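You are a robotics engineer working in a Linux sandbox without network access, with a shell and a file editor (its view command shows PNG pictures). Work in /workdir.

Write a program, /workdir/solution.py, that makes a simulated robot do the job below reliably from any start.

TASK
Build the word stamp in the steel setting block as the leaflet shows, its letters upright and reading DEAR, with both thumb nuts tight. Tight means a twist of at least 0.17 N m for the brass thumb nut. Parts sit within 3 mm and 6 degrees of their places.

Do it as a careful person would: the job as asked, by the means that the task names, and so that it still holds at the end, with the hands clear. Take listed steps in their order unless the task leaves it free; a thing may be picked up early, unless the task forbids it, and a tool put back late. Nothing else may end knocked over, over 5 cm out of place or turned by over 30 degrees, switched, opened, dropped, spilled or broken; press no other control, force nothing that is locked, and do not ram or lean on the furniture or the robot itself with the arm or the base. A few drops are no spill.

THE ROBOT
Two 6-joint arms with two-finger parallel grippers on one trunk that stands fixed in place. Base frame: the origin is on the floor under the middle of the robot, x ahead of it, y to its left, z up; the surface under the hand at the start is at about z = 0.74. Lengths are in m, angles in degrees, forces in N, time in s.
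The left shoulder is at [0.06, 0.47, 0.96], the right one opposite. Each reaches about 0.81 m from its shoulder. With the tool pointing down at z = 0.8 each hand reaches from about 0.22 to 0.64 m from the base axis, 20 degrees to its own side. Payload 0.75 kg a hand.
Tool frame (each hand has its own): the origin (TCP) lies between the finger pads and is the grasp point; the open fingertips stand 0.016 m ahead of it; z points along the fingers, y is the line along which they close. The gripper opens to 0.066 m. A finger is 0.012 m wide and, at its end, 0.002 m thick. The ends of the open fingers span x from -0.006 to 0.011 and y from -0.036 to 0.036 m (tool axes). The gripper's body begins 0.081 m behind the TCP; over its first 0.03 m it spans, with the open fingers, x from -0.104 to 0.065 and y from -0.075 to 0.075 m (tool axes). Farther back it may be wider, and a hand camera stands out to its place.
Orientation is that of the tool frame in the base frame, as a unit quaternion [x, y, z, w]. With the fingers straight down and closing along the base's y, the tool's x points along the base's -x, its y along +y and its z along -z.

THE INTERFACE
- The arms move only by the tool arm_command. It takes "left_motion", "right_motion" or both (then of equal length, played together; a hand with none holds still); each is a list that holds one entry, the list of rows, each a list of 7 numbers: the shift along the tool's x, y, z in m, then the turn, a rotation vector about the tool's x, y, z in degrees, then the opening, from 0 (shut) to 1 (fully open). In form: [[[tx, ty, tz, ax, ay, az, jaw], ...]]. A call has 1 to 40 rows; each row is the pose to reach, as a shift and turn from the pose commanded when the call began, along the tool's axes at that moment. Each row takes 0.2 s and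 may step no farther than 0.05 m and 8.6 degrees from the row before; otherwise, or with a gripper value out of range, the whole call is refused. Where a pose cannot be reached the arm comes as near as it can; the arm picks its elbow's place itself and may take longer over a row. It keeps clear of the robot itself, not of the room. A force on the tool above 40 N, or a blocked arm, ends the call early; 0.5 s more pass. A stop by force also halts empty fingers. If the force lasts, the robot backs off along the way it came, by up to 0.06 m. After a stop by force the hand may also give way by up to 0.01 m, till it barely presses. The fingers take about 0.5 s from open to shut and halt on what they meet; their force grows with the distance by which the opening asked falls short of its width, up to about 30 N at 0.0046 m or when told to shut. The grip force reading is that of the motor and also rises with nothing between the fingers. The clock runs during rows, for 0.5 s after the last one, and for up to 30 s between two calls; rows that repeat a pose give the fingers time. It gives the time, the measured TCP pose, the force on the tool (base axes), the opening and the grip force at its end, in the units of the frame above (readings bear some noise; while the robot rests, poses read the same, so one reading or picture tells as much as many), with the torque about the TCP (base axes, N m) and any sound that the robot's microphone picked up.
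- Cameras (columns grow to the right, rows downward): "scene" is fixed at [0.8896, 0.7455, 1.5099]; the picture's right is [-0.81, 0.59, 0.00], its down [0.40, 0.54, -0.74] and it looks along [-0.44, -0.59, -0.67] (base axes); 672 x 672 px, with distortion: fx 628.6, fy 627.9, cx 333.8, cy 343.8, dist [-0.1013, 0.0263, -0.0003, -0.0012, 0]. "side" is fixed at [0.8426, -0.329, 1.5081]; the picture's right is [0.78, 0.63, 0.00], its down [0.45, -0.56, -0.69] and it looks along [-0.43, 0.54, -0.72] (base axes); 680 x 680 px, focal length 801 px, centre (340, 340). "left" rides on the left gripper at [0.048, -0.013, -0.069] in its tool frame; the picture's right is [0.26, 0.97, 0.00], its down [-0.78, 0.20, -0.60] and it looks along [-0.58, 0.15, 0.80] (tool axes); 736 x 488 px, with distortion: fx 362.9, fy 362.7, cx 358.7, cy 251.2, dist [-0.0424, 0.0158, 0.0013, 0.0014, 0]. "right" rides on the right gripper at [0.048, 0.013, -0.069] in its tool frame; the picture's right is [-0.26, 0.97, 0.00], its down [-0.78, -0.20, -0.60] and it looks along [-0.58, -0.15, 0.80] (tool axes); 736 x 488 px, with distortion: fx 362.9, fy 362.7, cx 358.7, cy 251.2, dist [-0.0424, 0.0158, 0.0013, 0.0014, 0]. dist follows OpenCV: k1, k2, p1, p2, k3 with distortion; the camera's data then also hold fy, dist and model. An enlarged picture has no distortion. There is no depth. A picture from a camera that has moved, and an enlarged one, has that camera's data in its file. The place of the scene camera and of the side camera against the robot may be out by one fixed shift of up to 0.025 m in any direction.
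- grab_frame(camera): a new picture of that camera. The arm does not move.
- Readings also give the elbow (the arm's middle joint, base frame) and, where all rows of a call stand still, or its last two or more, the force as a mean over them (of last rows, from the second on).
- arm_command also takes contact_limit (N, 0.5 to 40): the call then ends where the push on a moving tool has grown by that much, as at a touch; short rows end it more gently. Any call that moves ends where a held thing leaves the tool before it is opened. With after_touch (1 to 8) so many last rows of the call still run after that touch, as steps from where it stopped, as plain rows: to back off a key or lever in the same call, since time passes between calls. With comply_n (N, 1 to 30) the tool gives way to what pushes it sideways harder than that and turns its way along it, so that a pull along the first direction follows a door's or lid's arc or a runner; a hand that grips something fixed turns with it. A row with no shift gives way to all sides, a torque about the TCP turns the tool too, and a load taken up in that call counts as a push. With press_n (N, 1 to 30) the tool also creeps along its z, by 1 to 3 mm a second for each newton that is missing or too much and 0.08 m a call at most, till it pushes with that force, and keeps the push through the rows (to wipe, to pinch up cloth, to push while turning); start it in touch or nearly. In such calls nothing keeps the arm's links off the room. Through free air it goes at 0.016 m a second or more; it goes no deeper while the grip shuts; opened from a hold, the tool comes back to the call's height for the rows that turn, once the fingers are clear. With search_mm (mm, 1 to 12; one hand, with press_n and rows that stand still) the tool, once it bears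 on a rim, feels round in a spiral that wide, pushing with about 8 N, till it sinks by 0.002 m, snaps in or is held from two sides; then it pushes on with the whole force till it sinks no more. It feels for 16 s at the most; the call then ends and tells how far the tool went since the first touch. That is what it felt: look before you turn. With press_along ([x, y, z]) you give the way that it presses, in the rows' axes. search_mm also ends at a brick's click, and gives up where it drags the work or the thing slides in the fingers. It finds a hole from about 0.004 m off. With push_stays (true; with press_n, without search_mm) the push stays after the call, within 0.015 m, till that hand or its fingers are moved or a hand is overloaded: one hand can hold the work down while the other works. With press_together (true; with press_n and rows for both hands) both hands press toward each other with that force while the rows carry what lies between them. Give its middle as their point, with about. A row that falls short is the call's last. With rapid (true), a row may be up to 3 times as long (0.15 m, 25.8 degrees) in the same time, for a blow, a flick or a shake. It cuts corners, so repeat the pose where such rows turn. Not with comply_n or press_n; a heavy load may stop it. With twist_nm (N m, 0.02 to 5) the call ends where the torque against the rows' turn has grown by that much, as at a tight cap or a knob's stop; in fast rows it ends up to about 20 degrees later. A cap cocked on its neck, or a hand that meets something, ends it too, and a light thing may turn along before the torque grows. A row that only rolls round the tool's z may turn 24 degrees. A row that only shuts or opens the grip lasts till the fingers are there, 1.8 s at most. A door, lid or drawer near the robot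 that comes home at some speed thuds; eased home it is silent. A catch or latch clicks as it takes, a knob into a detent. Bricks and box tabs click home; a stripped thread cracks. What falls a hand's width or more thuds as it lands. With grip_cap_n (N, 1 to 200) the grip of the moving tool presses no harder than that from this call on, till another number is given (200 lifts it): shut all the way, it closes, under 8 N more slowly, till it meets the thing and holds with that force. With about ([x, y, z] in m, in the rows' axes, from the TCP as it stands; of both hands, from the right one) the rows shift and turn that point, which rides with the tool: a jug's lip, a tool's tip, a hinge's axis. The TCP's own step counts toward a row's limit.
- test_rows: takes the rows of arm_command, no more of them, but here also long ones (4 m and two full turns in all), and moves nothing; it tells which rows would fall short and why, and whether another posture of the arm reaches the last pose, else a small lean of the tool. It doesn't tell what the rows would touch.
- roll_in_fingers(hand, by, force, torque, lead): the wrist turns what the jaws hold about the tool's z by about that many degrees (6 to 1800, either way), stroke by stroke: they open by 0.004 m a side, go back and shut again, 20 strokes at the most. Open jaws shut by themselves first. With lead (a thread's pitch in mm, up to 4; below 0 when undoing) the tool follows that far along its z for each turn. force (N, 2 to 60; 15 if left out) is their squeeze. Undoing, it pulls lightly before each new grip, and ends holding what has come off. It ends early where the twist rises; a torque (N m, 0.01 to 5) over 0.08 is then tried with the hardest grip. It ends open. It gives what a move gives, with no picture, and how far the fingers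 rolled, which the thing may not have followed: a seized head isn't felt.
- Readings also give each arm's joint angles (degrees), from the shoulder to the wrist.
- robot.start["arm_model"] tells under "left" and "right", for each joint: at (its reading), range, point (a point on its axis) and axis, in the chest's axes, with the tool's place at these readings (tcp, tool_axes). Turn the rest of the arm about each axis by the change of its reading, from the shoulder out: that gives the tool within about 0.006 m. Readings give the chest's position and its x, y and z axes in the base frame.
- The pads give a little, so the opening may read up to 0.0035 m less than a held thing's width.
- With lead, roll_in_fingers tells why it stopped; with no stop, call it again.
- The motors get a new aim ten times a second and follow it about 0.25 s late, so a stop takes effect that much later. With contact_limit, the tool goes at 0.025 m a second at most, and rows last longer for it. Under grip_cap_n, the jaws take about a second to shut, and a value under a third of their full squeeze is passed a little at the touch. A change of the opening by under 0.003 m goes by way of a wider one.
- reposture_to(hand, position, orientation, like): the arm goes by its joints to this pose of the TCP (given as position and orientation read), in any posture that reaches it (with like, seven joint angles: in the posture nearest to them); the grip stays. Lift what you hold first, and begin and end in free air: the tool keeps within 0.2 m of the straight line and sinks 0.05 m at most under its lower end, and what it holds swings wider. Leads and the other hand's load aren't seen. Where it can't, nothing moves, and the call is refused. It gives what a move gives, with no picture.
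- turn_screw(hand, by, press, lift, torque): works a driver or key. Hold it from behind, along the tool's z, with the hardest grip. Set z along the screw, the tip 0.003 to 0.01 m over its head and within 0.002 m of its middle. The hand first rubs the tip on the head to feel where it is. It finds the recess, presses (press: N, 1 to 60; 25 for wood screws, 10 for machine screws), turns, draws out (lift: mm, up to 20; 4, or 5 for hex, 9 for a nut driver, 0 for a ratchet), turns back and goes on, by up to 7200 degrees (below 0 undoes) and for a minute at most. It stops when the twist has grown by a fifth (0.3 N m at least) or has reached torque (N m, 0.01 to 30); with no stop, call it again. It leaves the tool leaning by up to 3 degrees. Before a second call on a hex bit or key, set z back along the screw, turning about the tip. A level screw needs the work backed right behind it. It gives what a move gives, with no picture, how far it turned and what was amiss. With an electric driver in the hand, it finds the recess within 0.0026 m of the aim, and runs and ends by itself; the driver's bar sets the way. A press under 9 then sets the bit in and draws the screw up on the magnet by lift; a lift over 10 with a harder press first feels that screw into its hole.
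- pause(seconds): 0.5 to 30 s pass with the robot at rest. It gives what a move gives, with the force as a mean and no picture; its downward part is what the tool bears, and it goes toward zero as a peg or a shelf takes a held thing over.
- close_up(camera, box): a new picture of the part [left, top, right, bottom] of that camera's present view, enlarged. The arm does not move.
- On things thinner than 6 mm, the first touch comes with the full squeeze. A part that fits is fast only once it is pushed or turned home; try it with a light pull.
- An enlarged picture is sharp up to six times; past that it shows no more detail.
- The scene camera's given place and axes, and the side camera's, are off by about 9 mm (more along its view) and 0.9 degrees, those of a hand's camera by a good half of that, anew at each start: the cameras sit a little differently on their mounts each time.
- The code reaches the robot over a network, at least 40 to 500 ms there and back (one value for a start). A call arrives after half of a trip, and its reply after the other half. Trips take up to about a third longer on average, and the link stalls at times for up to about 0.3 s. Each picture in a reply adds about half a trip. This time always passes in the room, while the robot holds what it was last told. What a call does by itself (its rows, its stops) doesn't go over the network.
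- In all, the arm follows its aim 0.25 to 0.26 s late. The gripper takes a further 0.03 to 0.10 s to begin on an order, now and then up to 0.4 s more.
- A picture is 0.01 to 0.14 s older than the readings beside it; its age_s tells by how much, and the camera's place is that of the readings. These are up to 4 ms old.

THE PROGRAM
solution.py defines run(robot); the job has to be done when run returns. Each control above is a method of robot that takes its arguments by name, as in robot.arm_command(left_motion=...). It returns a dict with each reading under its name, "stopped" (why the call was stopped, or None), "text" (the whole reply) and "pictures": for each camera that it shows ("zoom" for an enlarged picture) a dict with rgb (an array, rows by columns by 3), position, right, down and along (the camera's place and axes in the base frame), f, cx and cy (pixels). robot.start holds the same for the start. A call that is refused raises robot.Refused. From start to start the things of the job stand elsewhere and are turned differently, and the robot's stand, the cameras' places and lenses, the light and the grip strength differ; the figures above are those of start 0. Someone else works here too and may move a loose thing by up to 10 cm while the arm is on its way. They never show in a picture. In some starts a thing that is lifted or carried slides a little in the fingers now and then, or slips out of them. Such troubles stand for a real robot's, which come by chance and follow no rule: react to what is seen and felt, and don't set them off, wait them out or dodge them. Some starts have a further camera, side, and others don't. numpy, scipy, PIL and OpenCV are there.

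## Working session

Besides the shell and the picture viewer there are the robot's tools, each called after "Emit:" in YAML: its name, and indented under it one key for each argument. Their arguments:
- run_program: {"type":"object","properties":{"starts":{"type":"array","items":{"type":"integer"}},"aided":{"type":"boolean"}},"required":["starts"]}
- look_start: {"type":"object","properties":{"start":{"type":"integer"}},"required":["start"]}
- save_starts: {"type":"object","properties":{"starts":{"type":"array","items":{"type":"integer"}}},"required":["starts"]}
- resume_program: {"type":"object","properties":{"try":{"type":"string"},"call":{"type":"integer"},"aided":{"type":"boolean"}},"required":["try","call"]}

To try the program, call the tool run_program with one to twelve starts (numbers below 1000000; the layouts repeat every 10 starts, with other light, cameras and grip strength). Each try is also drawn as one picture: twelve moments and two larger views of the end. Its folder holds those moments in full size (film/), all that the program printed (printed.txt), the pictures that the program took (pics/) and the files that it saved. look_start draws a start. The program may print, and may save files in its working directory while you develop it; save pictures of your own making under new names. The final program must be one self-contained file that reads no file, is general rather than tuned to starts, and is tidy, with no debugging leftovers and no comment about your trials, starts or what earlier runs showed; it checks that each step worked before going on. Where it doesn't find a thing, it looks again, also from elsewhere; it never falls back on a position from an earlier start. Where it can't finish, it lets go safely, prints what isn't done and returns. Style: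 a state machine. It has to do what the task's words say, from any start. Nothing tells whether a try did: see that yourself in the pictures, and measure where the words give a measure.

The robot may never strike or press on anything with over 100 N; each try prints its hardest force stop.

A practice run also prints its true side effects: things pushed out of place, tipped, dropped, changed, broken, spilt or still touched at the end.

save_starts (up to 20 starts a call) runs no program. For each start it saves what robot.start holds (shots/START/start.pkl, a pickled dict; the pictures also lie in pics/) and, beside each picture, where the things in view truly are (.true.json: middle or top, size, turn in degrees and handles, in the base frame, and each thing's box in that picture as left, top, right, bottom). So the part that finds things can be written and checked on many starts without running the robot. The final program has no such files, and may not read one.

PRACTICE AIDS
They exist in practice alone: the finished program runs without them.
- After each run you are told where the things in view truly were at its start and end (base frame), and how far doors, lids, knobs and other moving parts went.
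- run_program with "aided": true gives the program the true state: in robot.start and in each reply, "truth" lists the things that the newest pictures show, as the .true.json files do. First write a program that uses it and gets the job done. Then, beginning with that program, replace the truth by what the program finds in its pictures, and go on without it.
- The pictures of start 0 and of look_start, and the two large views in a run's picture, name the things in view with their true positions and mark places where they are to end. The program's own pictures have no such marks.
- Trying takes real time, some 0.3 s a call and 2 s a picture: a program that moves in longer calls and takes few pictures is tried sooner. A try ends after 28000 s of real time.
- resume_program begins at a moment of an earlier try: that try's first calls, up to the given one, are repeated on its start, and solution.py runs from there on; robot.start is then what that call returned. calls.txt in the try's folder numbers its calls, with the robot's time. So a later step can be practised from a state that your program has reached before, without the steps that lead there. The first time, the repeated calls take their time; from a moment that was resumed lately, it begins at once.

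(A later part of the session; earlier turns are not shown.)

```bash
cd /workdir && cat src/d_parts.py src/e_belief.py
```

```text
# ---------------------------------------------------------------- the parts (mm)

WORD = 'DEAR'
PITCH, STUD_X = 21.5, 54.0
POCKET_FLOOR, FRAME_TOP, STUD_TIP = 10.0, 13.9, 50.0
LETTER_NECK, LETTER_TOP, PLATE_TOP, NUT_TOP = 17.0, 31.0, 9.7, 14.0
LETTER_SEAT = FRAME_TOP - LETTER_NECK
PLATE_SEAT = LETTER_SEAT + LETTER_TOP
NUT_SEAT = PLATE_SEAT + PLATE_TOP
NUT_WIDTH, THREAD_PITCH, THREAD_LENGTH = 25.0, 1.0, 6.0
FINGERTIP = 16.0
FOOT_BAR = [(-6.7, -10.1), (6.7, -10.1), (6.7, -8.55), (-6.7, -8.55)]
GLYPHS = {
    'D': [[(-5.3, 7.8), (-5.3, -5.2), (0.8, -5.2), (2.6, -4.8), (4.2, -3.9), (5.9, -1.7), (6.4, 0.6), (6.2, 3.4),
           (5.0, 5.7), (3.8, 6.8), (1.9, 7.5), (-0.6, 7.8)],
          [(-2.6, 5.8), (-0.1, 5.8), (2.3, 5.0), (3.4, 3.7), (3.8, 1.3), (3.4, -1.0), (1.5, -2.9), (-0.7, -3.2),
           (-2.6, -3.2)]],
    'E': [[(-4.9, 7.8), (-4.9, -5.2), (5.9, -5.2), (5.9, -3.2), (-2.2, -3.2), (-2.2, 0.4), (4.9, 0.4), (4.9, 2.4),
           (-2.2, 2.4), (-2.2, 5.8), (5.5, 5.8), (5.5, 7.8)]],
    'A': [[(-1.5, 7.7), (-6.3, -5.3), (-3.6, -5.3), (-2.4, -2.0), (2.6, -2.0), (3.8, -5.3), (6.5, -5.3), (1.7, 7.7)],
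          [(0.1, 5.7), (2.0, 0.0), (-1.8, 0.0)]],
    'R': [[(-5.7, 7.7), (-5.7, -5.3), (-3.0, -5.3), (-3.0, -0.4), (0.3, -0.4), (3.4, -5.3), (6.3, -5.3), (2.9, 0.1),
           (4.9, 1.3), (5.7, 2.7), (5.7, 4.6), (5.0, 6.2), (4.0, 7.0), (2.0, 7.7)],
          [(-3.0, 5.6), (1.9, 5.5), (2.9, 4.5), (2.9, 2.9), (1.7, 1.8), (-3.0, 1.8)]],
}


class Look:
    """How to find one sort of part.

    face: the height of its top face; spots: points on that face; paint(colours, which): whether the
    colours at those spots that show suit it; period: the turn after which it looks the same; grain
    (mm) and yaw_step: how finely to scan; faintest: the least answer of a scan that is followed up.
    """

    def __init__(self, shape, face, spots, paint, period, grain, yaw_step, faintest):
        self.yaws, self.surest = np.arange(0, period, yaw_step), 0.5
        self.shape, self.face, self.paint = shape, face, paint
        self.spots = np.array([(x, y, face) for x, y in spots]) * MM
        self.period, self.grain, self.yaw_step, self.faintest = period, grain, yaw_step, faintest
        self.corners = np.vstack([solid.points for solid in shape.solids])
        self.size = np.ptp(self.corners[:, :2], axis=0).max()


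def grey(colours, _):
    return np.median(np.ptp(colours, axis=1) / (colours.max(axis=1) + 25)) < 0.3


def red(colours, _):
    r, g, b = colours.T + 5
    return np.mean((r > 1.3 * g) & (g - b < 0.15 * (r - b))) > 0.6


def brass(colours, _):
    r, g, b = colours.T + 5
    return np.mean((g - b > 0.55 * (r - b)) & (g < 1.12 * r) & (b < 0.92 * g)) > 0.6


def wall(axis, length, top, bevel, *faces):
    """A wall along axis between two faces (place, inward), whose inward faces are bevelled at the top."""
    section = [(at - inward * back, z) for at, inward in faces for back, z in ((0, 0), (0, top - 1.3), (bevel, top))]
    return hull([(end, across, z) if axis == 'x' else (across, end, z)
                 for across, z in section for end in (-length / 2, length / 2)])


def block_look():
    lines = (rectangle(160, 62, 16) + rectangle(160, 62, 2.7) + uprights(160, 62, 2.7, 16) + rectangle(133.8, 41.4, 16)
             + rectangle(130.8, 38.8, POCKET_FLOOR) + rectangle(86, 22.8, POCKET_FLOOR))
    solids = [box(-80, 80, -31, 31, 0, POCKET_FLOOR)]
    for end in (-1, 1):
        solids += [wall('x', 160, 16, 1.3, (31 * end, 0), (19.4 * end, -end)),
                   wall('y', 62, 16, 1.5, (80 * end, 0), (65.4 * end, -end))]
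    spots = itertools.product(range(-70, 71, 14), (-26, 26))
    return Look(Shape(lines, solids=solids), 16, spots, grey, 180, 2.5, 3, 0.13)


def frame_look():
    lines = rectangle(130, 38, FRAME_TOP) + rectangle(130, 38, 0) + uprights(130, 38, 0, FRAME_TOP)
    for slot in range(4):
        lines += rectangle(16.9, 18.7, FRAME_TOP - 1.3, (slot - 1.5) * PITCH)
    studs = (-STUD_X, STUD_X)
    solids = [wall('y', 38, FRAME_TOP, 0.9, (x - 2.3, -1), (x + 2.3, 1)) for x in (-PITCH, 0, PITCH)]
    for end in (-1, 1):
        solids += [wall('x', 130, FRAME_TOP, 0.9, (19 * end, 0), (9.35 * end, -end)),
                   wall('y', 38, FRAME_TOP, 0.9, (65 * end, 0), (40.7 * end, -end)),
                   drum(STUD_X * end, (0, 3), (45, 3), (STUD_TIP, 1.2))]
    shape = Shape(lines, rods=[(x, 3, 16, 44) for x in studs], solids=solids)
    return Look(shape, FRAME_TOP, itertools.product(range(-60, 61, 12), (-15, 15)), grey, 180, 2.0, 3, 0.13)


def letter_look(letter):
    lines = (rectangle(19.6, 24, LETTER_TOP) + rectangle(20, 24, LETTER_NECK) + uprights(20, 24, LETTER_NECK, 30)
             + rectangle(16, 17.8, 2.3) + uprights(16, 17.8, 2.3, LETTER_NECK))
    strokes = GLYPHS[letter] + [FOOT_BAR]
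    for stroke in strokes:
        lines += outline(stroke, LETTER_TOP)
    spots = list(itertools.product(np.arange(-8, 8.1, 1), np.arange(-10.3, 10, 1)))
    inked = np.array([sum(cv2.pointPolygonTest(np.float32(s), p, False) > 0 for s in strokes) % 2 for p in spots])

    def printed(colours, which):
        light = colours.mean(axis=1)
        return light.std() > 8 and inked[which].std() > 0 and np.corrcoef(light, inked[which])[0, 1] < -0.72

    solids = [box(-10, 10, -12, 12, LETTER_NECK, LETTER_TOP), box(-8, 8, -8.9, 8.9, 0, LETTER_NECK)]
    return Look(Shape(lines, solids=solids), LETTER_TOP, spots, printed, 360, 1.0, 12, 0.15)


def handle_look():
    lines = rectangle(130, 28, PLATE_TOP) + rectangle(130, 28, 0) + uprights(130, 28, 0, PLATE_TOP)
    knob = drum(0, *[(43.8 + 13.2 * np.sin(a), 13.2 * np.cos(a)) for a in np.radians([-70, -35, 0, 35, 70])])
    shape = Shape(lines, rings=[(x, PLATE_TOP, 3.3) for x in (-STUD_X, STUD_X)], balls=[(43.8, 13.2)],
                  solids=[box(-65, 65, -14, 14, 0, PLATE_TOP), drum(0, (0, 10), (35, 8)), knob])
    return Look(shape, PLATE_TOP, itertools.product(range(-60, 61, 12), (-10, 10)), red, 180, 2.0, 3, 0.13)


def nut_look():
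    shape = Shape(rings=[(0, NUT_TOP, 11.95), (0, NUT_TOP, 3.35), (0, 4, 12.4)], rods=[(0, 12.5, 5, 13)],
                  solids=[drum(0, (4, 12.3), (NUT_TOP, 12.0))])
    spots = [(r * np.cos(a), r * np.sin(a)) for r in (6, 9.5) for a in np.radians(np.arange(0, 360, 30))]
    return Look(shape, NUT_TOP, spots, brass, 1, 1.0, 1, 0.2)


def leaflet_look():
    ends = (-200, 200)
    lines = rectangle(400, 194, 4) + [((x, -97, 4), (x, 54.6, 265)) for x in ends]
    board = hull([(x, y + back, z) for x in ends for y, z in ((-97, 4), (54.6, 265)) for back in (0, 2)])
    props = hull([(x, y, z) for x in (-135, 135) for y, z in ((-94, 4), (85, 4), (25, 205))])
    spots = itertools.product((-190, -175, -160, 160, 175, 190), range(-80, 90, 20))
    look = Look(Shape(lines, solids=[board, props, box(-200, 200, -97, 97, 0, 4)]), 4, spots, grey, 360, 4, 3, 0.05)
    look.yaws, look.surest = np.arange(-120, -59, 3), 0.75
    return look


def fingers_shape(opening):
    """The two fingers in the tool frame at this opening (m)."""
    lines, solids = [], []
    for sign in (-1, 1):
        def at(x, y, z):
            return x, sign * (opening / MM / 2 - 0.15 + y), z

        front, outer, back = at(9, 0, 16), at(9, 1.7, 16), at(-0.9, 0, 16)
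        lines += [(front, outer), (front, back), (outer, at(17.5, 18.1, -24)), (back, at(-14.5, 3.7, -24))]
        waist = [at(x, y, -34) for x in (19.6, -18) for y in (4.6, 22.3)]
        root = [at(x, y, z) for x in (29, -27) for y in (6, 27) for z in (-47, -62)]
        solids += [hull([front, outer, back, at(-0.9, 1.7, 16)] + waist), hull(waist + root)]
    return Shape(lines, solids=solids)


class Hold:
    """A way to grip a part: the fingertips reach deep mm past the point at, with this turn and lean.

    That point lies aside mm along the tool's x, where the pads are. Only a final hold will do for
    putting the part into its seat.
    """

    def __init__(self, at, deep, yaw, lean, width, cost=0.0, final=True, aside=1.2):
        self.tool = (shift(*np.multiply(at, MM)) @ turn('z', yaw) @ turn('y', 180 + lean)
                     @ shift(-aside * MM, 0, (deep - FINGERTIP) * MM))
        self.width, self.cost, self.final = width * MM, cost, final


class Part:
    """A thing of the job. mouth: how far (mm) over its seat it first meets what it goes into."""

    def __init__(self, name, look, holds=(), mouth=0.0):
        self.name, self.look, self.holds, self.mouth = name, look, holds, mouth * MM
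        self.bulk, self.berth = look.shape.solids, 0.0

    def __repr__(self):
        return self.name


def make_parts():
    """The block, the frame, the handle, the letters in their order, the two nuts and the leaflet."""
    leans = (0, -10, 10, -20, 20, -30, 30, -40, 40)
    block = Part('setting block', block_look())
    frame = Part('frame', frame_look(),
                 [Hold((x, 0, 10), 3.5, yaw, lean, 38, abs(x) / 25)
                  for x in (0, -20, 20) for yaw in (0, 180) for lean in leans], mouth=16 - POCKET_FLOOR)
    handle = Part('handle', handle_look(),
                  [Hold((x, 0, 6), 3.5, yaw, lean, 28) for x, yaw in ((-18, 0), (18, 180)) for lean in leans],
                  mouth=STUD_TIP - PLATE_SEAT)
    letter_holds = [Hold((0, 0, 24), 4.5, yaw, lean, 20 if yaw % 180 else 24, final=not yaw % 180, aside=3.2)
                    for yaw in (0, 90, 180, 270) for lean in leans]
    letters = [Part('letter ' + letter, letter_look(letter), letter_holds, mouth=FRAME_TOP - LETTER_SEAT)
               for letter in WORD]
    # The first lean brings the wrist's middle over the stud, so that screwing moves the wrist's joints alone.
    nut, nut_holds = nut_look(), [Hold((0, 0, 10), 2.0, yaw, lean, NUT_WIDTH, final=abs(lean) < 1, aside=3.5)
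                                  for yaw in range(0, 360, 30) for lean in (-0.94, -12, 12, -22, 22, -32, 32)]
    nuts = [Part(name + ' nut', nut, nut_holds, mouth=STUD_TIP - NUT_SEAT) for name in ('first', 'second')]
    leaflet = Part('leaflet', leaflet_look())
    leaflet.bulk = [hull([(x, y, z) for x in (-200, 200) for y, z in ((-99, 0), (97, 0), (97, 4), (55, 266))])]
    leaflet.berth = 4 * MM
    return [block, frame, handle] + letters + nuts + [leaflet]


# ---------------------------------------------------------------- what is known

TABLE_Z = 0.74
TABLE = 'table'
JOINT_DOUBT = np.array([0.7, 0.6, 0.6, 3.0, 3.0, 4.5])
STAND_DOUBT = spread((5, 5, 3), (0.35, 0.35, 0))
WANDER = spread(0.5, 0.12)
ON_TABLE, PERCHED = spread((40, 40, 0.1), (0.1, 0.1, 20)), spread((40, 40, 6), (8, 8, 20))


class Belief:
    """A Kalman filter over the arms' stands and joint offsets, the hand cameras' mounts and the parts' poses.

    Each arm also has a small pose error, its wander, that fades as the arm moves on. A part rests on
    the table, on another part or in a hand (named by its side), and its pose is kept relative to that.
    """

    def __init__(self, parts):
        keys = list(itertools.product(SIDES, ('stand', 'joints', 'mount', 'wander'))) + [TABLE] + list(parts)
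        self.slot = {key: slice(6 * i, 6 * i + 6) for i, key in enumerate(keys)}
        self.x = np.zeros(6 * len(keys))
        self.cov = np.zeros((len(self.x), len(self.x)))
        self.support, self.base, self.joints = {}, {}, {}
        self.reset(TABLE, spread((0, 0, 2), 0))
        for side in SIDES:
            self.reset((side, 'stand'), STAND_DOUBT)
            self.reset((side, 'joints'), np.diag(np.radians(JOINT_DOUBT) ** 2))
            self.reset((side, 'mount'), spread(5, 0.45))
            self.reset((side, 'wander'), WANDER)

    def copy(self):
        twin = copy.copy(self)
        for name in ('x', 'cov', 'support', 'base', 'joints'):
            setattr(twin, name, getattr(self, name).copy())
        return twin

    def reset(self, key, cov):
        slot = self.slot[key]
        self.x[slot] = self.cov[slot] = self.cov[:, slot] = 0
        self.cov[slot, slot] = cov

    def loosen(self, key, cov):
        self.cov[self.slot[key], self.slot[key]] += cov

    def seat(self, part, support, place, cov):
        """From now on the part rests on support, at place in its frame."""
        self.support[part], self.base[part] = support, place
        self.reset(part, cov)

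    def forget(self, part):
        self.support.pop(part, None)

    def knows(self, part):
        return part == TABLE or part in SIDES or (part in self.support and self.knows(self.support[part]))

    def stack(self, part):
        """The part and all that it rests on, from the table up."""
        return self.stack(self.support[part]) + [part] if part in self.support else []

    def nudge(self, part, place, cov):
        """The part has been moved to this pose in the base frame, give or take cov."""
        self.base[part] = inv(self.place(self.support[part])) @ place @ inv(pose_of(self.x[self.slot[part]]))
        self.loosen(part, cov)

    def arm_at(self, side, q):
        """Takes note of an arm's joint readings."""
        if side in self.joints:
            way = step_of(inv(tool_at(SIDES[side], self.joints[side])) @ tool_at(SIDES[side], q))
            kept = np.exp(-(np.linalg.norm(way[:3]) + 0.1 * np.linalg.norm(way[3:])) / 0.15)
            slot = self.slot[side, 'wander']
            self.x[slot] *= kept
            self.cov[slot] *= kept
            self.cov[:, slot] *= kept
            self.cov[slot, slot] += WANDER * (1 - kept ** 2)
        self.joints[side] = q

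    def stand(self, side):
        shoulder = shift(*shoulder_of(SIDES[side]))
        return shoulder @ pose_of(self.x[self.slot[side, 'stand']]) @ inv(shoulder)

    def tool(self, side, q):
        """Where the tool truly is at joint readings q."""
        tool = self.stand(side) @ tool_at(SIDES[side], q + np.degrees(self.x[self.slot[side, 'joints']]))
        wander = self.x[self.slot[side, 'wander']]
        return pose(rotation(wander[3:]) @ tool[:3, :3], tool[:3, 3] + wander[:3])

    def readings_for(self, side, tool):
        """The joint readings at which the tool truly has this pose."""
        wander = self.x[self.slot[side, 'wander']]
        plain = inv(self.stand(side)) @ pose(rotation(-wander[3:]) @ tool[:3, :3], tool[:3, 3] - wander[:3])
        return joints_for(SIDES[side], plain) - np.degrees(self.x[self.slot[side, 'joints']])

    def locate(self, key):
        """The pose in the base frame of a hand, a camera, the table or a part, and its rates by the state."""
        if key in SIDES:
            place = self.tool(key, self.joints[key])
            rates, carry = np.zeros((6, len(self.x))), adjoint(shift(*place[:3, 3]))
            true_q = self.joints[key] + np.degrees(self.x[self.slot[key, 'joints']])
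            rates[:, self.slot[key, 'stand']] = adjoint(shift(*shoulder_of(SIDES[key])))
            rates[:, self.slot[key, 'joints']] = carry @ jacobian(SIDES[key], true_q)
            rates[:, self.slot[key, 'wander']] = carry
            return place, rates
        if key == TABLE:
            under, rates = shift(z=TABLE_Z), np.zeros((6, len(self.x)))
        else:
            under, rates = self.locate(self.support[key])
            under = under @ self.base[key]
        step = self.x[self.slot[key]]
        rates[:, self.slot[key]] = adjoint(under @ shift(*step[:3]))
        return under @ pose_of(step), rates

    def place(self, key):
        return self.locate(key)[0]

    def between(self, a, b):
        """The pose of b in the frame of a, and the rates of its small moves in its own frame."""
        (first, first_rates), (second, second_rates) = self.locate(a), self.locate(b)
        return inv(first) @ second, adjoint(inv(second)) @ (second_rates - first_rates)

    def expect(self, a, b):
        place, rates = self.between(a, b)
        return place, rates @ self.cov @ rates.T

    def learn(self, camera, key, sight, size):
        """Takes in a sight of a thing of this size; tells how surprising it was (chi squared)."""
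        eye = inv(sight.place)[:3, 3]
        floor = spread(0.1, np.degrees(0.2 * MM / size))
        floor[:3, :3] += np.outer(eye, eye) * (0.12 * MM / size) ** 2
        soften = np.linalg.inv(np.eye(6) + sight.info @ floor)
        info, pull = soften @ sight.info, soften @ sight.pull
        prior = self.x.copy()
        for _ in range(4):
            place, rates = self.between(camera, key)
            off = step_of(inv(sight.place) @ place) + rates @ (prior - self.x)
            cov = rates @ self.cov @ rates.T
            share = np.linalg.inv(np.eye(6) + info @ cov)
            ask = share @ (pull - info @ off)
            self.x = prior + self.cov @ rates.T @ ask
        gain = self.cov @ rates.T
        self.cov = self.cov - gain @ share @ info @ gain.T
        self.cov = (self.cov + self.cov.T) / 2
        return ask @ (cov + np.linalg.inv(info + np.eye(6))) @ ask
```

```bash
cd /workdir && cat src/f_eyes.py src/g_arm.py
```

```text
# ---------------------------------------------------------------- looking

ZONE = (0.22, 0.6), (-0.3, 0.42)
CELL = 2 * MM


def around(at, radius):
    return (at[0] - radius, at[0] + radius), (at[1] - radius, at[1] + radius)


class Eyes:
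    """Reads the hand cameras' pictures into the belief."""

    def __init__(self, parts, mounts):
        self.parts = parts
        self.belief = Belief(parts)
        for side, mount in mounts.items():
            self.belief.support[side, 'mount'], self.belief.base[side, 'mount'] = side, mount
        self.picture = self.side = self.camera = self.fingers = None
        xs, ys = np.meshgrid(*(np.arange(low, high, CELL) for low, high in ZONE))
        self.cells = np.dstack([xs, ys, np.full(xs.shape, TABLE_Z)])
        self.bare = np.zeros(self.cells.shape[:2], bool)

    def show(self, side, picture, q, opening):
        """Makes this picture, taken at joint readings q, the one that is looked at."""
        self.picture, self.side, self.camera = picture, side, (side, 'mount')
        self.fingers = fingers_shape(opening)
        self.belief.arm_at(side, q)

    def screens(self, belief, but=()):
        """What may hide edges in the picture: the fingers and the known parts."""
        back = inv(belief.place(self.camera))
        bodies = [(self.fingers.solids, back @ belief.place(self.side), 0.8 * MM)]
        return bodies + [(part.look.shape.solids, back @ belief.place(part), 0.5 * MM)
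                         for part in self.parts if part not in but and belief.knows(part)]

    def riders(self, part):
        """The part and all that rests on it."""
        return [part] + [other for other in self.parts if part in self.belief.stack(other)[:-1]]

    def gauge_fingers(self):
        """Finds the empty fingers in the picture, which tells how the camera sits on the hand."""
        place, cov = self.belief.expect(self.camera, self.side)
        cov = cov + spread(0.3, 0.1)
        sight = Sight(self.picture, self.fingers, place, cov, hunt(self.picture, self.fingers, place, cov, []), [])
        if sight.score < 0.5:
            return False
        self.belief.learn(self.camera, self.side, sight, 0.05)
        return True

    def sight(self, belief, part, slack, pinned=False, least=0.3):
        """The part as seen near where the belief has it, give or take slack; None if it isn't there."""
        place, cov = belief.expect(self.camera, part)
        cov = cov + slack + spread(0.2, 0.2)
        cloud = cov
        if pinned:
            ray = unit(inv(place)[:3, 3])
            pin = np.diag([0, 0, 0, 0, 0, np.radians(part.look.yaw_step) ** -2])
            pin[:3, :3] = (np.eye(3) - np.outer(ray, ray)) / (1.2 * part.look.grain * MM) ** 2
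            cloud = np.linalg.inv(np.linalg.inv(cov) + pin)
        shape, others = part.look.shape, self.screens(belief, [part])
        sight = Sight(self.picture, shape, place, cov, hunt(self.picture, shape, place, cloud, others), others)
        if sight.score < part.look.surest or self.share(belief, part, sight.place) < least:
            return None
        if belief.support[part] in SIDES:
            return sight
        # A long part that has moved lengthwise still shows its long edges in their places, but no others.
        if sight.weakest < 0.62 * sight.score:
            return None
        plain = not pinned and (sight.score > 0.8 or not (slack.any() or belief.support[part] == TABLE))
        return sight if plain or self.painted(part.look, sight.place, others) else None

    def share(self, belief, part, place):
        """How much of a part shows at this pose in the picture, leaving aside what it carries."""
        edges = Edges(self.picture, part.look.shape, place, self.screens(belief, self.riders(part)), 1)
        return edges.count / max(edges.possible, 1)

    def painted(self, look, place, others):
        spots = apply(place, look.spots)
        pixels = self.picture.pixels(spots)
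        which = self.picture.inside(pixels) & unhidden(spots, others + [(look.shape.solids, place, -0.3 * MM)])
        return which.mean() > 0.15 and look.paint(self.picture.sample(pixels[which][None])[0], which)

    def agrees(self, part, sight):
        """Takes in a sight if it suits the belief; tells whether it did."""
        trial = self.belief.copy()
        suits = trial.learn(self.camera, part, sight, part.look.size) < 20
        if suits:
            self.belief = trial
        return suits

    def confirm(self, part, least=0.3):
        """Whether the part shows where it is believed to be, which sharpens the belief."""
        sight = self.sight(self.belief, part, spread(0, 0), least=least)
        return bool(sight) and self.agrees(part, sight)

    def track(self, part, slack, least=0.3):
        """Updates a part that may have moved by about slack; tells whether it was seen."""
        sight = self.sight(self.belief, part, slack, least=least)
        if not sight or self.agrees(part, sight):
            return bool(sight)
        if sight.weakest < 0.6 and self.belief.support[part] not in SIDES:
            return False
        self.belief.loosen(part, slack)
        self.belief.learn(self.camera, part, sight, part.look.size)
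        return True

    def in_view(self, part):
        """Whether most of the part would show in the picture, were it where it is believed to be."""
        return self.share(self.belief, part, self.belief.between(self.camera, part)[0]) > 0.7

    def doubt(self, part, side, tool):
        """How roughly (m) one picture from this tool pose would place a part that stands level."""
        back = inv(tool @ self.belief.between(side, (side, 'mount'))[0])
        bodies = [(self.fingers.solids, back @ tool, 2 * MM)]
        for other in self.parts:
            if other is not part and self.belief.knows(other):
                held = self.belief.support[other] == side
                place = tool @ self.belief.between(side, other)[0] if held else self.belief.place(other)
                bodies.append((other.look.shape.solids, back @ place, 2 * MM))
        place = back @ self.belief.place(part)
        edges = Edges(self.picture, part.look.shape, place, bodies, 1)
        if edges.count < 8:
            return np.inf
        rates = edges.rates(place)[0][:, [0, 1, 5]] / (1, 1, 0.06)
        return np.sqrt(np.trace(np.linalg.inv(rates.T @ rates + np.eye(3))))

    def find(self, part, bounds, tries=3, height=0.0, prior=ON_TABLE):
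        """Seeks a part at this height over the table, within bounds (x and y ranges); tells whether it was seen."""
        camera, table = self.belief.place(self.camera), self.belief.place(TABLE)
        others, found = self.screens(self.belief, self.riders(part)), []
        for guess in scan(self.picture, part.look, inv(camera) @ table @ shift(z=height), bounds, others, tries):
            trial = self.belief.copy()
            trial.seat(part, TABLE, inv(table) @ camera @ self.same_way(part, guess), prior)
            sight = not self.taken(trial, part) and self.sight(trial, part, spread(0, 0), pinned=True)
            if sight and sight.score > 0.62 and sight.weakest > 0.75 * (len(self.riders(part)) > 1):
                found.append((sight.weakest * self.share(trial, part, sight.place) ** 0.3, trial, sight))
        if not found:
            return False
        _, trial, sight = max(found, key=lambda each: each[0])
        if not (self.belief.support.get(part) == TABLE and self.agrees(part, sight)):
            trial.learn(self.camera, part, sight, part.look.size)
            self.belief = trial
        return True

    def find_at(self, part, support, place, prior):
        """Seeks a part near this place on a support; tells whether it was seen."""
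        trial = self.belief.copy()
        trial.seat(part, support, place, prior)
        sight = self.sight(trial, part, spread(0, 0), least=0.5)
        if sight and sight.score > 0.7 and self.painted(part.look, sight.place, self.screens(trial, [part])):
            trial.learn(self.camera, part, sight, part.look.size)
            self.belief = trial
        return self.belief is trial

    def taken(self, trial, part):
        """Whether another part is known to stand where the trial has this one."""
        core = apply(trial.place(part), (0, 0, 7 * MM))
        return any(solid.distance(apply(inv(trial.place(other)), core)) < 4 * MM
                   for other in self.parts if other not in self.riders(part) and trial.knows(other)
                   for solid in other.bulk)

    def same_way(self, part, place):
        """Of the poses in the picture at which a part looks as at place, the one nearest to its believed turn."""
        if not self.belief.knows(part):
            return place
        turned = yaw_of(inv(place) @ self.belief.between(self.camera, part)[0])
        return place @ turn('z', turned - wrap(turned, part.look.period))

    def map_table(self):
        """Notes which of the table's cells in view are bare: of even colour, or taken only by the job's parts."""
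        points = apply(inv(self.belief.place(self.camera)), self.cells)
        pixels, ranges = self.picture.pixels(points), np.linalg.norm(points, axis=2)
        seen = self.picture.inside(pixels, 6) & (points[..., 2] > 0.5 * ranges)
        fingers, *parts = [(solids, place, 5 * MM) for solids, place, _ in self.screens(self.belief, self.parts[-1:])]
        seen[seen] = unhidden(points[seen], [fingers])
        if seen.any():
            blur = 0.6 * CELL * self.picture.f[0] / np.median(ranges[seen])
            flat = self.picture.sample(pixels, cv2.GaussianBlur(self.picture.rgb, (0, 0), blur))
            light, dark = cv2.dilate(flat, None), cv2.erode(flat, None)
            even = (light - dark).max(axis=2) < 0.18 * (25 + light.max(axis=2))
            self.bare[seen] = even[seen] | ~unhidden(points[seen], parts)

    def at_cells(self, grid, points):
        """The values of a grid over the table's cells under these points."""
        columns, rows = np.rint((points[:, :2] - self.cells[0, 0, :2]) / CELL).astype(int).T
        return grid[rows.clip(0, len(grid) - 1), columns.clip(0, grid.shape[1] - 1)]


# ---------------------------------------------------------------- moving

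PLAY = np.array([0.12, 0.72, 0.33, 0.09, 0.1, 0.22])
SOFT = np.array([True, False, False, True, True, True])
FULL_OPENING = 0.066
ROLL_STIFFNESS = 0.107


class Trouble(Exception):
    """A step didn't work as it should."""


def held_up(sign, q):
    """The aim at which the joints, were they free of friction, would sag to q."""
    reach = np.linalg.norm((links(sign, q)[2][:3, 3] - shoulder_of(sign))[:2])
    return q - (0, 1.8 * reach, 0.45, 0, 0, 0)


def line(sign, start, end, step=0.02):
    """Joint angles along the straight way from start to end, with the wrist kept within its range."""
    a, b = tool_at(sign, start)[:3, 3], tool_at(sign, end)[:3, 3]
    count = int(max(np.linalg.norm(b - a) / step, np.abs(end - start).max() / (step * 400))) + 1
    shares = np.arange(1, count) / count
    return [joints_for(sign, pose(tool_at(sign, start + s * (end - start))[:3, :3], a + s * (b - a)))
            for s in shares] + [end]


class Arm:
    """One arm, led joint by joint so that its sag and the play of its friction are made up for."""

    def __init__(self, robot, side):
        self.robot, self.side, self.sign = robot, side, SIDES[side]
        self.jaw = FULL_OPENING
        self.read(robot.start)
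        self.lost_aim()
        self.mount = inv(self.tool) @ Picture(robot.start['pictures'][side]).given

    def read(self, reply):
        side = self.side
        self.reply = reply
        self.tool = pose(Rotation.from_quat(reply[side + '_orientation']).as_matrix(), reply[side + '_position'])
        self.q = joints_for(self.sign, self.tool)
        self.opening = reply[side + '_gripper_width']
        self.push = reply.get(side + '_mean force', reply[side + '_ft_force'])[2]
        self.torque = -np.dot(reply[side + '_wrist_torque'], self.tool[:3, 2])

    def call(self, control, **arguments):
        try:
            self.read(getattr(self.robot, control)(**arguments))
        except self.robot.Refused as refusal:
            raise Trouble(f'{control} was refused: {refusal}')
        return self.reply

    def rows(self, steps, **options):
        """Plays rows given as poses from the present aim; tells why they were stopped, if they were."""
        jaw = float(np.clip(self.jaw / FULL_OPENING, 0, 1))
        rows = [[*step[:3].tolist(), *np.degrees(step[3:]).tolist(), jaw] for step in steps]
        return self.call('arm_command', **{self.side + '_motion': [rows]}, **options)['stopped']

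    def anchor(self, q):
        """Goes to joint angles q through free air, after which the aim is known exactly."""
        aim = held_up(self.sign, q)
        tool = tool_at(self.sign, aim)
        self.call('reposture_to', hand=self.side, position=tool[:3, 3].tolist(),
                  orientation=Rotation.from_matrix(tool[:3, :3]).as_quat().tolist(),
                  like=np.insert(q, 2, 0.0).tolist())
        self.aim, self.bias, self.anchored, self.way = aim, np.zeros(6), True, np.sign(q - self.q)

    def lost_aim(self):
        """After the robot has moved its aim by itself, the arm has sagged as far under it as friction lets it."""
        self.way = np.array([0.0, 1.0, 1.0, 0.0, 0.0, 0.0])
        self.aim, self.bias, self.anchored = held_up(self.sign, self.q) + self.way * PLAY, np.zeros(6), False

    def visit(self, aims, **options):
        """Plays one row for each of these nearby aims; tells why it was stopped, if it was."""
        back = inv(tool_at(self.sign, self.aim))
        before, stopped = self.q, self.rows([step_of(back @ tool_at(self.sign, aim)) for aim in aims], **options)
        self.aim = aims[-1]
        self.way = np.where(np.abs(self.q - before) > 0.15, np.sign(self.q - before), self.way)
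        if stopped:
            self.lost_aim()
        return stopped

    def trim(self, change):
        """Turns the wrist's three joints a little. They stick in small moves, so they are shaken loose first."""
        wanted, aim = self.q[3:] + change, self.aim.copy()
        moved = np.abs(change) > (0.07, 0.07, 0.25)
        aim[3:] = np.where(moved, wanted, self.q[3:]) + self.bias[3:]
        shaken = aim - np.r_[0, 0, 0, 1.0 * moved]
        stopped = self.visit([shaken, shaken, aim, aim])
        self.bias[3:] += 0.5 * moved * np.clip(wanted - self.q[3:], -0.5, 0.5)
        return stopped

    def sink(self, drop, straight):
        """Lowers the aim by the shoulder alone, or straight down with the wrist's help."""
        rates, change = jacobian(self.sign, self.q), np.zeros(6)
        joints, axes = ([1, 3, 4], [0, 1, 2]) if straight else ([1], [2])
        change[joints] = np.degrees(np.linalg.solve(rates[axes][:, joints], -drop * UP[axes]))
        return self.visit([self.aim + change * share for share in (0.5, 1, 1, 1)])

    def seek(self, down):
        """Presses along down (tool axes) and feels round for the hole that the held part is to sink into."""
        self.rows([np.zeros(6)] * 5, press_n=6, search_mm=3, press_along=down.tolist())
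        self.lost_aim()

    def haul(self, q):
        """Leads the arm a short way to q against a sideways load, which the soft joints go on bearing."""
        aim = np.where(SOFT, self.aim + q - self.q, held_up(self.sign, q) + np.sign(q - self.q) * PLAY)
        return self.visit([(self.aim + aim) / 2, aim, aim])

    def relax(self):
        """Takes the aim back to where the arm is, so that it no longer pulls or presses."""
        return self.visit(list(np.linspace(self.aim, held_up(self.sign, self.q), 6)[1:]))

    def roll(self, path, **options):
        """Plays a path that mainly turns the last joint.

        That shakes all joints but the shoulder loose, so elbow and wrist make up for where it sticks.
        """
        rates, fix = jacobian(self.sign, self.q)[:3], np.zeros(6)
        fix[2:5] = np.linalg.solve(rates[:, 2:5], rates[:, 1] * np.clip(path[0][1] - self.q[1], -PLAY[1], PLAY[1]))
        return self.visit([held_up(self.sign, q) + fix for q in path[:1] + path + path[-1:]], **options)

    def twist(self):
        """How hard (N m) the hand turns clockwise, from how far its last joint lags."""
        return self.sign * (self.q[5] - self.aim[5]) * ROLL_STIFFNESS

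    def follow(self, path):
        """Leads the arm along a path of joint readings; tells why it was stopped, if it was."""
        aims, turning_point = [self.aim], self.q.copy()
        led = np.zeros(6, bool)
        for q in path:
            moved = np.abs(q - turning_point) > 0.03
            self.way = np.where(moved, np.sign(q - turning_point), self.way)
            turning_point = np.where(moved, q, turning_point)
            led |= moved
            aim = held_up(self.sign, q) + self.bias + self.way * PLAY
            aims += line(self.sign, aims[-1], np.where(led, aim, self.aim), 0.04)
        aims = [self.aim] + self.paced(aims) + [aims[-1]] * 2
        while len(aims) > 1:
            back = inv(tool_at(self.sign, aims[0]))
            steps = [step_of(back @ tool_at(self.sign, aim)) for aim in aims[1:41]]
            count = next((i for i, step in enumerate(steps) if np.linalg.norm(step[3:]) > 2.8), len(steps))
            stopped = self.rows(steps[:count])
            aims = aims[count:]
            self.aim = aims[0]
            if stopped:
                self.lost_aim()
                return stopped
        miss = path[-1] - self.q
        if np.abs(miss).max() > 5:
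            self.lost_aim()
            return 'it fell short'
        self.bias += 0.4 * led * np.clip(miss, -1, 1)
        return None

    def paced(self, aims):
        """The aims as rows of an even pace that starts and ends gently."""
        tools = [tool_at(self.sign, aim) for aim in aims]
        steps = [step_of(inv(a) @ b) for a, b in zip(tools, tools[1:])]
        costs = [max(np.linalg.norm(s[:3]) / 0.035, np.degrees(np.linalg.norm(s[3:])) / 7.5) + 1e-6 for s in steps]
        marks = np.r_[0, np.cumsum(costs)]
        times = np.linspace(0, 1, int(1.3 * marks[-1] + 1.5 * np.sqrt(marks[-1])) + 2)[1:]
        along = marks[-1] * (0.5 * times + 0.5 * times ** 2 * (3 - 2 * times))
        return list(np.array([np.interp(along, marks, joint) for joint in np.array(aims).T]).T)

    def grip(self, opening, force=200):
        self.jaw = min(opening, FULL_OPENING)
        self.rows([np.zeros(6)] * 3, grip_cap_n=force)

    def picture(self):
        picture = Picture(self.robot.grab_frame(camera=self.side)['pictures'][self.side])
        self.tool = picture.given @ inv(self.mount)
        self.q = joints_for(self.sign, self.tool)
        return picture
```

```bash
cd /workdir && cat src/h_plan.py
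```

```text
# ---------------------------------------------------------------- planning

REACH, STUD_REACH, EASY_REACH, STEADY_REACH = 0.6, 0.596, 0.585, 0.568
CLUTTER_Z = TABLE_Z + 0.04
FAR_X, FAR_Z = 0.585, 0.935
TRUNK_X, TRUNK_Z = 0.185, 0.85
PICK_GAP, LEAVE_GAP, STROKE_GAP = 6 * MM, 3 * MM, 4 * MM
RELAY_COST = 1.5
LONGEST_DRAW = 0.04


def skin(solid, spacing):
    """Points all over the surface of a convex body."""
    points = []
    for a, b, c in solid.points[ConvexHull(solid.points).simplices]:
        count = int(np.linalg.norm([b - a, c - b, a - c], axis=1).max() / spacing) + 1
        points += [a + ((b - a) * i + (c - a) * j) / count for i in range(count + 1) for j in range(count + 1 - i)]
    points = np.array(points)
    return np.vstack([solid.points, points[np.unique(np.round(points / spacing), axis=0, return_index=True)[1]]])


FINGERS = np.vstack([skin(solid, spacing * MM) for solid, spacing in zip(fingers_shape(MM).solids, (5, 9, 5, 9))])
BULK = np.vstack([skin(solid, 16 * MM) for solid in (
    box(-34, 28, -75, 75, -111, -81), box(-27, 29, -55, 55, -81, -62), box(-115, -34, -28, 28, -150, -90),
    box(28, 72, -40, 40, -111, -58), drum(0, (-240, 40), (-111, 40)))])


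def at_trunk(points):
    return np.any((points[:, 0] < TRUNK_X) & (points[:, 2] < TRUNK_Z))


class Move:
    """One piece of handling: a part, the hand and its hold, and the place on a support where it is to go."""

    def __init__(self, part, side, hold, support, place):
        self.part, self.side, self.hold, self.support, self.place = part, side, hold, support, place


class Room:
    """Tells where a hand may be, among the known things other than the ones left out."""

    def __init__(self, belief, parts, but=()):
        self.belief, self.bodies = belief, []
        for part in parts:
            if part not in but and belief.knows(part):
                back = inv(belief.place(part))
                self.bodies += [(solid, back, part.berth) for solid in part.bulk]

    def gap(self, points):
        """How far the points keep from the things; more than 0.03 m counts as far."""
        least, middle = 1.0, points.mean(axis=0)
        radius = np.linalg.norm(points - middle, axis=1).max() + 0.03
        for solid, back, berth in self.bodies:
            if solid.distance(apply(back, middle)) < radius:
                local = apply(back, points)
                near = np.all((local > solid.low - 0.03) & (local < solid.high + 0.03), axis=1)
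                if near.any():
                    least = min(least, solid.distance(local[near]).min() - berth)
        return least

    def stretch(self, side, tool):
        """How far the wrist is from the shoulder at this tool pose."""
        return np.linalg.norm(apply(tool, (0, 0, -HAND)) - apply(self.belief.stand(side), shoulder_of(SIDES[side])))

    def arm_cost(self, side, tool):
        """How awkward this tool pose is for the arm and the body of the hand; inf where it can't be."""
        far, bulk = self.stretch(side, tool), apply(tool, BULK)
        if far > REACH or bulk[:, 2].min() < CLUTTER_Z - 0.012 or at_trunk(bulk):
            return np.inf
        q = self.belief.readings_for(side, tool)
        if np.any(q < LIMITS[:, 0] + 6) or np.any(q > LIMITS[:, 1] - 6) or q[4] < 15:
            return np.inf
        _, elbow, wrist, _ = links(SIDES[side], q)
        gap = min(self.gap(bulk), self.gap(np.linspace(elbow[:3, 3], wrist[:3, 3], 12) - 0.04 * UP))
        if gap < 4 * MM:
            return np.inf
        beyond = max(0.0, bulk[bulk[:, 2] < FAR_Z, 0].max(initial=0) - FAR_X)
        return (100 * max(0.0, far - EASY_REACH) + 80 * max(0.0, 0.016 - gap) + (150 * beyond) ** 2
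                + angle_between(tool[:3, 2], -UP) ** 2 / 800)

    def finger_gap(self, tool, opening):
        points = FINGERS.copy()
        points[:, 1] += np.sign(points[:, 1]) * opening / 2
        return self.gap(apply(tool, points))

    def cost(self, side, at, hold, gap):
        """How awkward it is to have a hold on a part at this pose, with the fingers gap away from it."""
        tool = at @ hold.tool
        cost = self.arm_cost(side, tool)
        if cost == np.inf:
            return cost
        free = self.finger_gap(shift(z=2.5 * MM) @ tool, min(hold.width + 2 * gap, FULL_OPENING))
        return np.inf if free < 0 else cost + 200 * max(0.0, 3 * MM - free)

    def passes(self, side, path, opening, load):
        """Whether the hand and its load (points in the tool frame) get along a path of joint readings."""
        for q in path:
            tool = self.belief.tool(side, q)
            bulk = apply(tool, BULK)
            if self.gap(bulk) < 4 * MM or self.finger_gap(tool, opening) < 8 * MM:
                return False
            if np.any((bulk[:, 0] > FAR_X + 0.015) & (bulk[:, 2] < FAR_Z)) or at_trunk(bulk):
                return False
            if len(load) and self.gap(apply(tool, load)) < 8 * MM:
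                return False
        return True

    def sector(self, side, nut, hold):
        """The last joint's angles at which a clockwise stroke through this hold on a nut may begin and end."""
        middle, ends = self.belief.readings_for(side, nut @ hold.tool)[5], []
        for way in (SIDES[side], -SIDES[side]):
            angles = np.arange(middle, 163 * way, 10 * way)
            tools = rolled(self.belief, side, nut, hold, angles[1:])
            ends.append(middle + 10 * way * len(list(itertools.takewhile(lambda tool: self.arm_cost(side, tool) < 4, tools))))
        return ends


def rolled(belief, side, nut, hold, angles):
    """The tool poses of a hold on a nut that is turned till the last joint reads these angles."""
    middle = belief.readings_for(side, nut @ hold.tool)[5]
    return [nut @ turn('z', SIDES[side] * (angle - middle)) @ hold.tool for angle in angles]


def cheapest(options):
    """Of options (cost, ...) the possible ones, the cheapest first."""
    return sorted((option for option in options if option[0] < np.inf), key=lambda option: option[0])


def cheapest_at(room, options, at, gap):
    """The cheapest of options (cost, side, hold) once the part stands at this pose."""
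    best = np.inf, None, None
    for cost, side, hold in options[:40]:
        if cost < best[0]:
            best = min(best, (cost + room.cost(side, at, hold, gap), side, hold), key=lambda option: option[0])
    return best


def holds_on(room, part):
    """The ways (cost, side, hold) to take a part where it stands, the cheapest first."""
    place = room.belief.place(part)
    return cheapest((hold.cost + room.cost(side, place, hold, PICK_GAP), side, hold)
                    for side, hold in itertools.product(SIDES, part.holds))


def plan_move(room, part, picks, support, seats, spots):
    """The next move that brings a part to one of its seats on support, or to a spot from where it can go on."""
    under = room.belief.place(support)
    ends = {(side, hold): min(((room.cost(side, under @ seat, hold, LEAVE_GAP), seat) for seat in seats),
                              key=lambda option: option[0])
            for side, hold in itertools.product(SIDES, part.holds) if hold.final}
    best, move = np.inf, None
    for cost, side, hold in picks:
        if hold.final and cost + ends[side, hold][0] < best:
            best, move = cost + ends[side, hold][0], Move(part, side, hold, support, ends[side, hold][1])
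    lasts = cheapest((hold.cost + cost, side, hold) for (side, hold), (cost, _) in ends.items())
    if not picks or not lasts:
        return None
    for spot in spots:
        if RELAY_COST + picks[0][0] + lasts[0][0] > best - 0.05:
            break
        cost, side, hold = cheapest_at(room, picks, spot, LEAVE_GAP)
        if RELAY_COST + cost + lasts[0][0] < best:
            cost += RELAY_COST + cheapest_at(room, lasts, spot, PICK_GAP)[0]
            if cost < best:
                best, move = cost, Move(part, side, hold, TABLE, inv(room.belief.place(TABLE)) @ spot)
    return move


def plan_screwing(room, nut, frame, seat):
    """The hand and hold that give the longest strokes on a nut that is on its stud."""
    place, options = room.belief.place(frame) @ seat, []
    for side, hold in itertools.product(SIDES, nut.holds):
        cost = room.cost(side, place, hold, PICK_GAP) if hold.final else np.inf
        if cost < 4:
            options.append((cost + 300 / (np.ptp(room.sector(side, place, hold)) + 10), side, hold))
    return next((Move(nut, side, hold, frame, seat) for _, side, hold in cheapest(options)), None)


def stud_stretch(room, block):
    """With the block at this pose, how far the nearer arm has to stretch for the farther stud."""
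    top = (POCKET_FLOOR + NUT_SEAT + FINGERTIP + NUT_TOP / 2) * MM
    tools = [hanging(apply(block, (end * STUD_X * MM, 0, top)), 0) for end in (-1, 1)]
    return max(min(room.stretch(side, tool) for side in SIDES) for tool in tools)


def plan_draw(eyes, room, block):
    """A short shift over the bare table that brings the block's studs to where an arm is steady, or None."""
    place, options = room.belief.place(block), []
    limit = min(STUD_REACH, stud_stretch(room, place) - 8 * MM)
    rim = apply(place, [np.add(a, share * np.subtract(b, a)) * MM
                        for a, b in rectangle(160, 62, 8) for share in np.linspace(0, 1, 20)])
    for yaw, length in itertools.product(np.radians(np.arange(90, 271, 7.5)), np.arange(0.012, 0.12, 0.004)):
        heading = np.array([np.cos(yaw), np.sin(yaw), 0])
        far = stud_stretch(room, shift(*length * heading) @ place)
        if far < limit:
            swept = np.vstack([rim + heading * way for way in np.linspace(4 * MM, length + 4 * MM, 8)])
            cost = length + 3 * max(0.0, far - STEADY_REACH) + 10 * max(0.0, length - LONGEST_DRAW)
            options.append((cost + 0.2 * np.mean(~eyes.at_cells(eyes.bare, swept)), length * heading, swept))
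    return next((way for _, way, swept in cheapest(options) if room.gap(swept) > 3 * MM), None)


def free_spots(eyes, room, part):
    """Poses on the bare table, in reach of both hands where possible, at which the part has room."""
    space = cv2.distanceTransform(np.pad(eyes.bare, 1).astype(np.uint8), cv2.DIST_L2, 5)[1:-1, 1:-1] * CELL
    length, width = np.ptp(part.look.corners[:, :2], axis=0)
    spine = np.linspace(-1, 1, 7)[:, None] * (max(length - width, 0) / 2, 0, 0)
    xs, ys = np.meshgrid(np.arange(0.28, 0.5, 0.02), np.arange(-0.12, 0.3, 0.02))
    places = sorted(zip(xs.ravel(), ys.ravel()), key=lambda at: np.hypot(at[0] - 0.33, at[1]))
    table, taken = room.belief.place(TABLE)[2, 3], []
    for x, y in places:
        if len(taken) >= 12 or any(np.hypot(x - a, y - b) < 0.03 for a, b in taken):
            continue
        for yaw in np.arange(0, max(part.look.period, 90), 30):
            spot = shift(x, y, table) @ turn('z', yaw)
            if (eyes.at_cells(space, apply(spot, spine)).min() > width / 2 + 0.012
                    and room.gap(apply(spot, np.vstack([part.look.corners, spine]))) > 0.015):
                taken += [(x, y)] * ((x, y) not in taken)
                yield spot
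```

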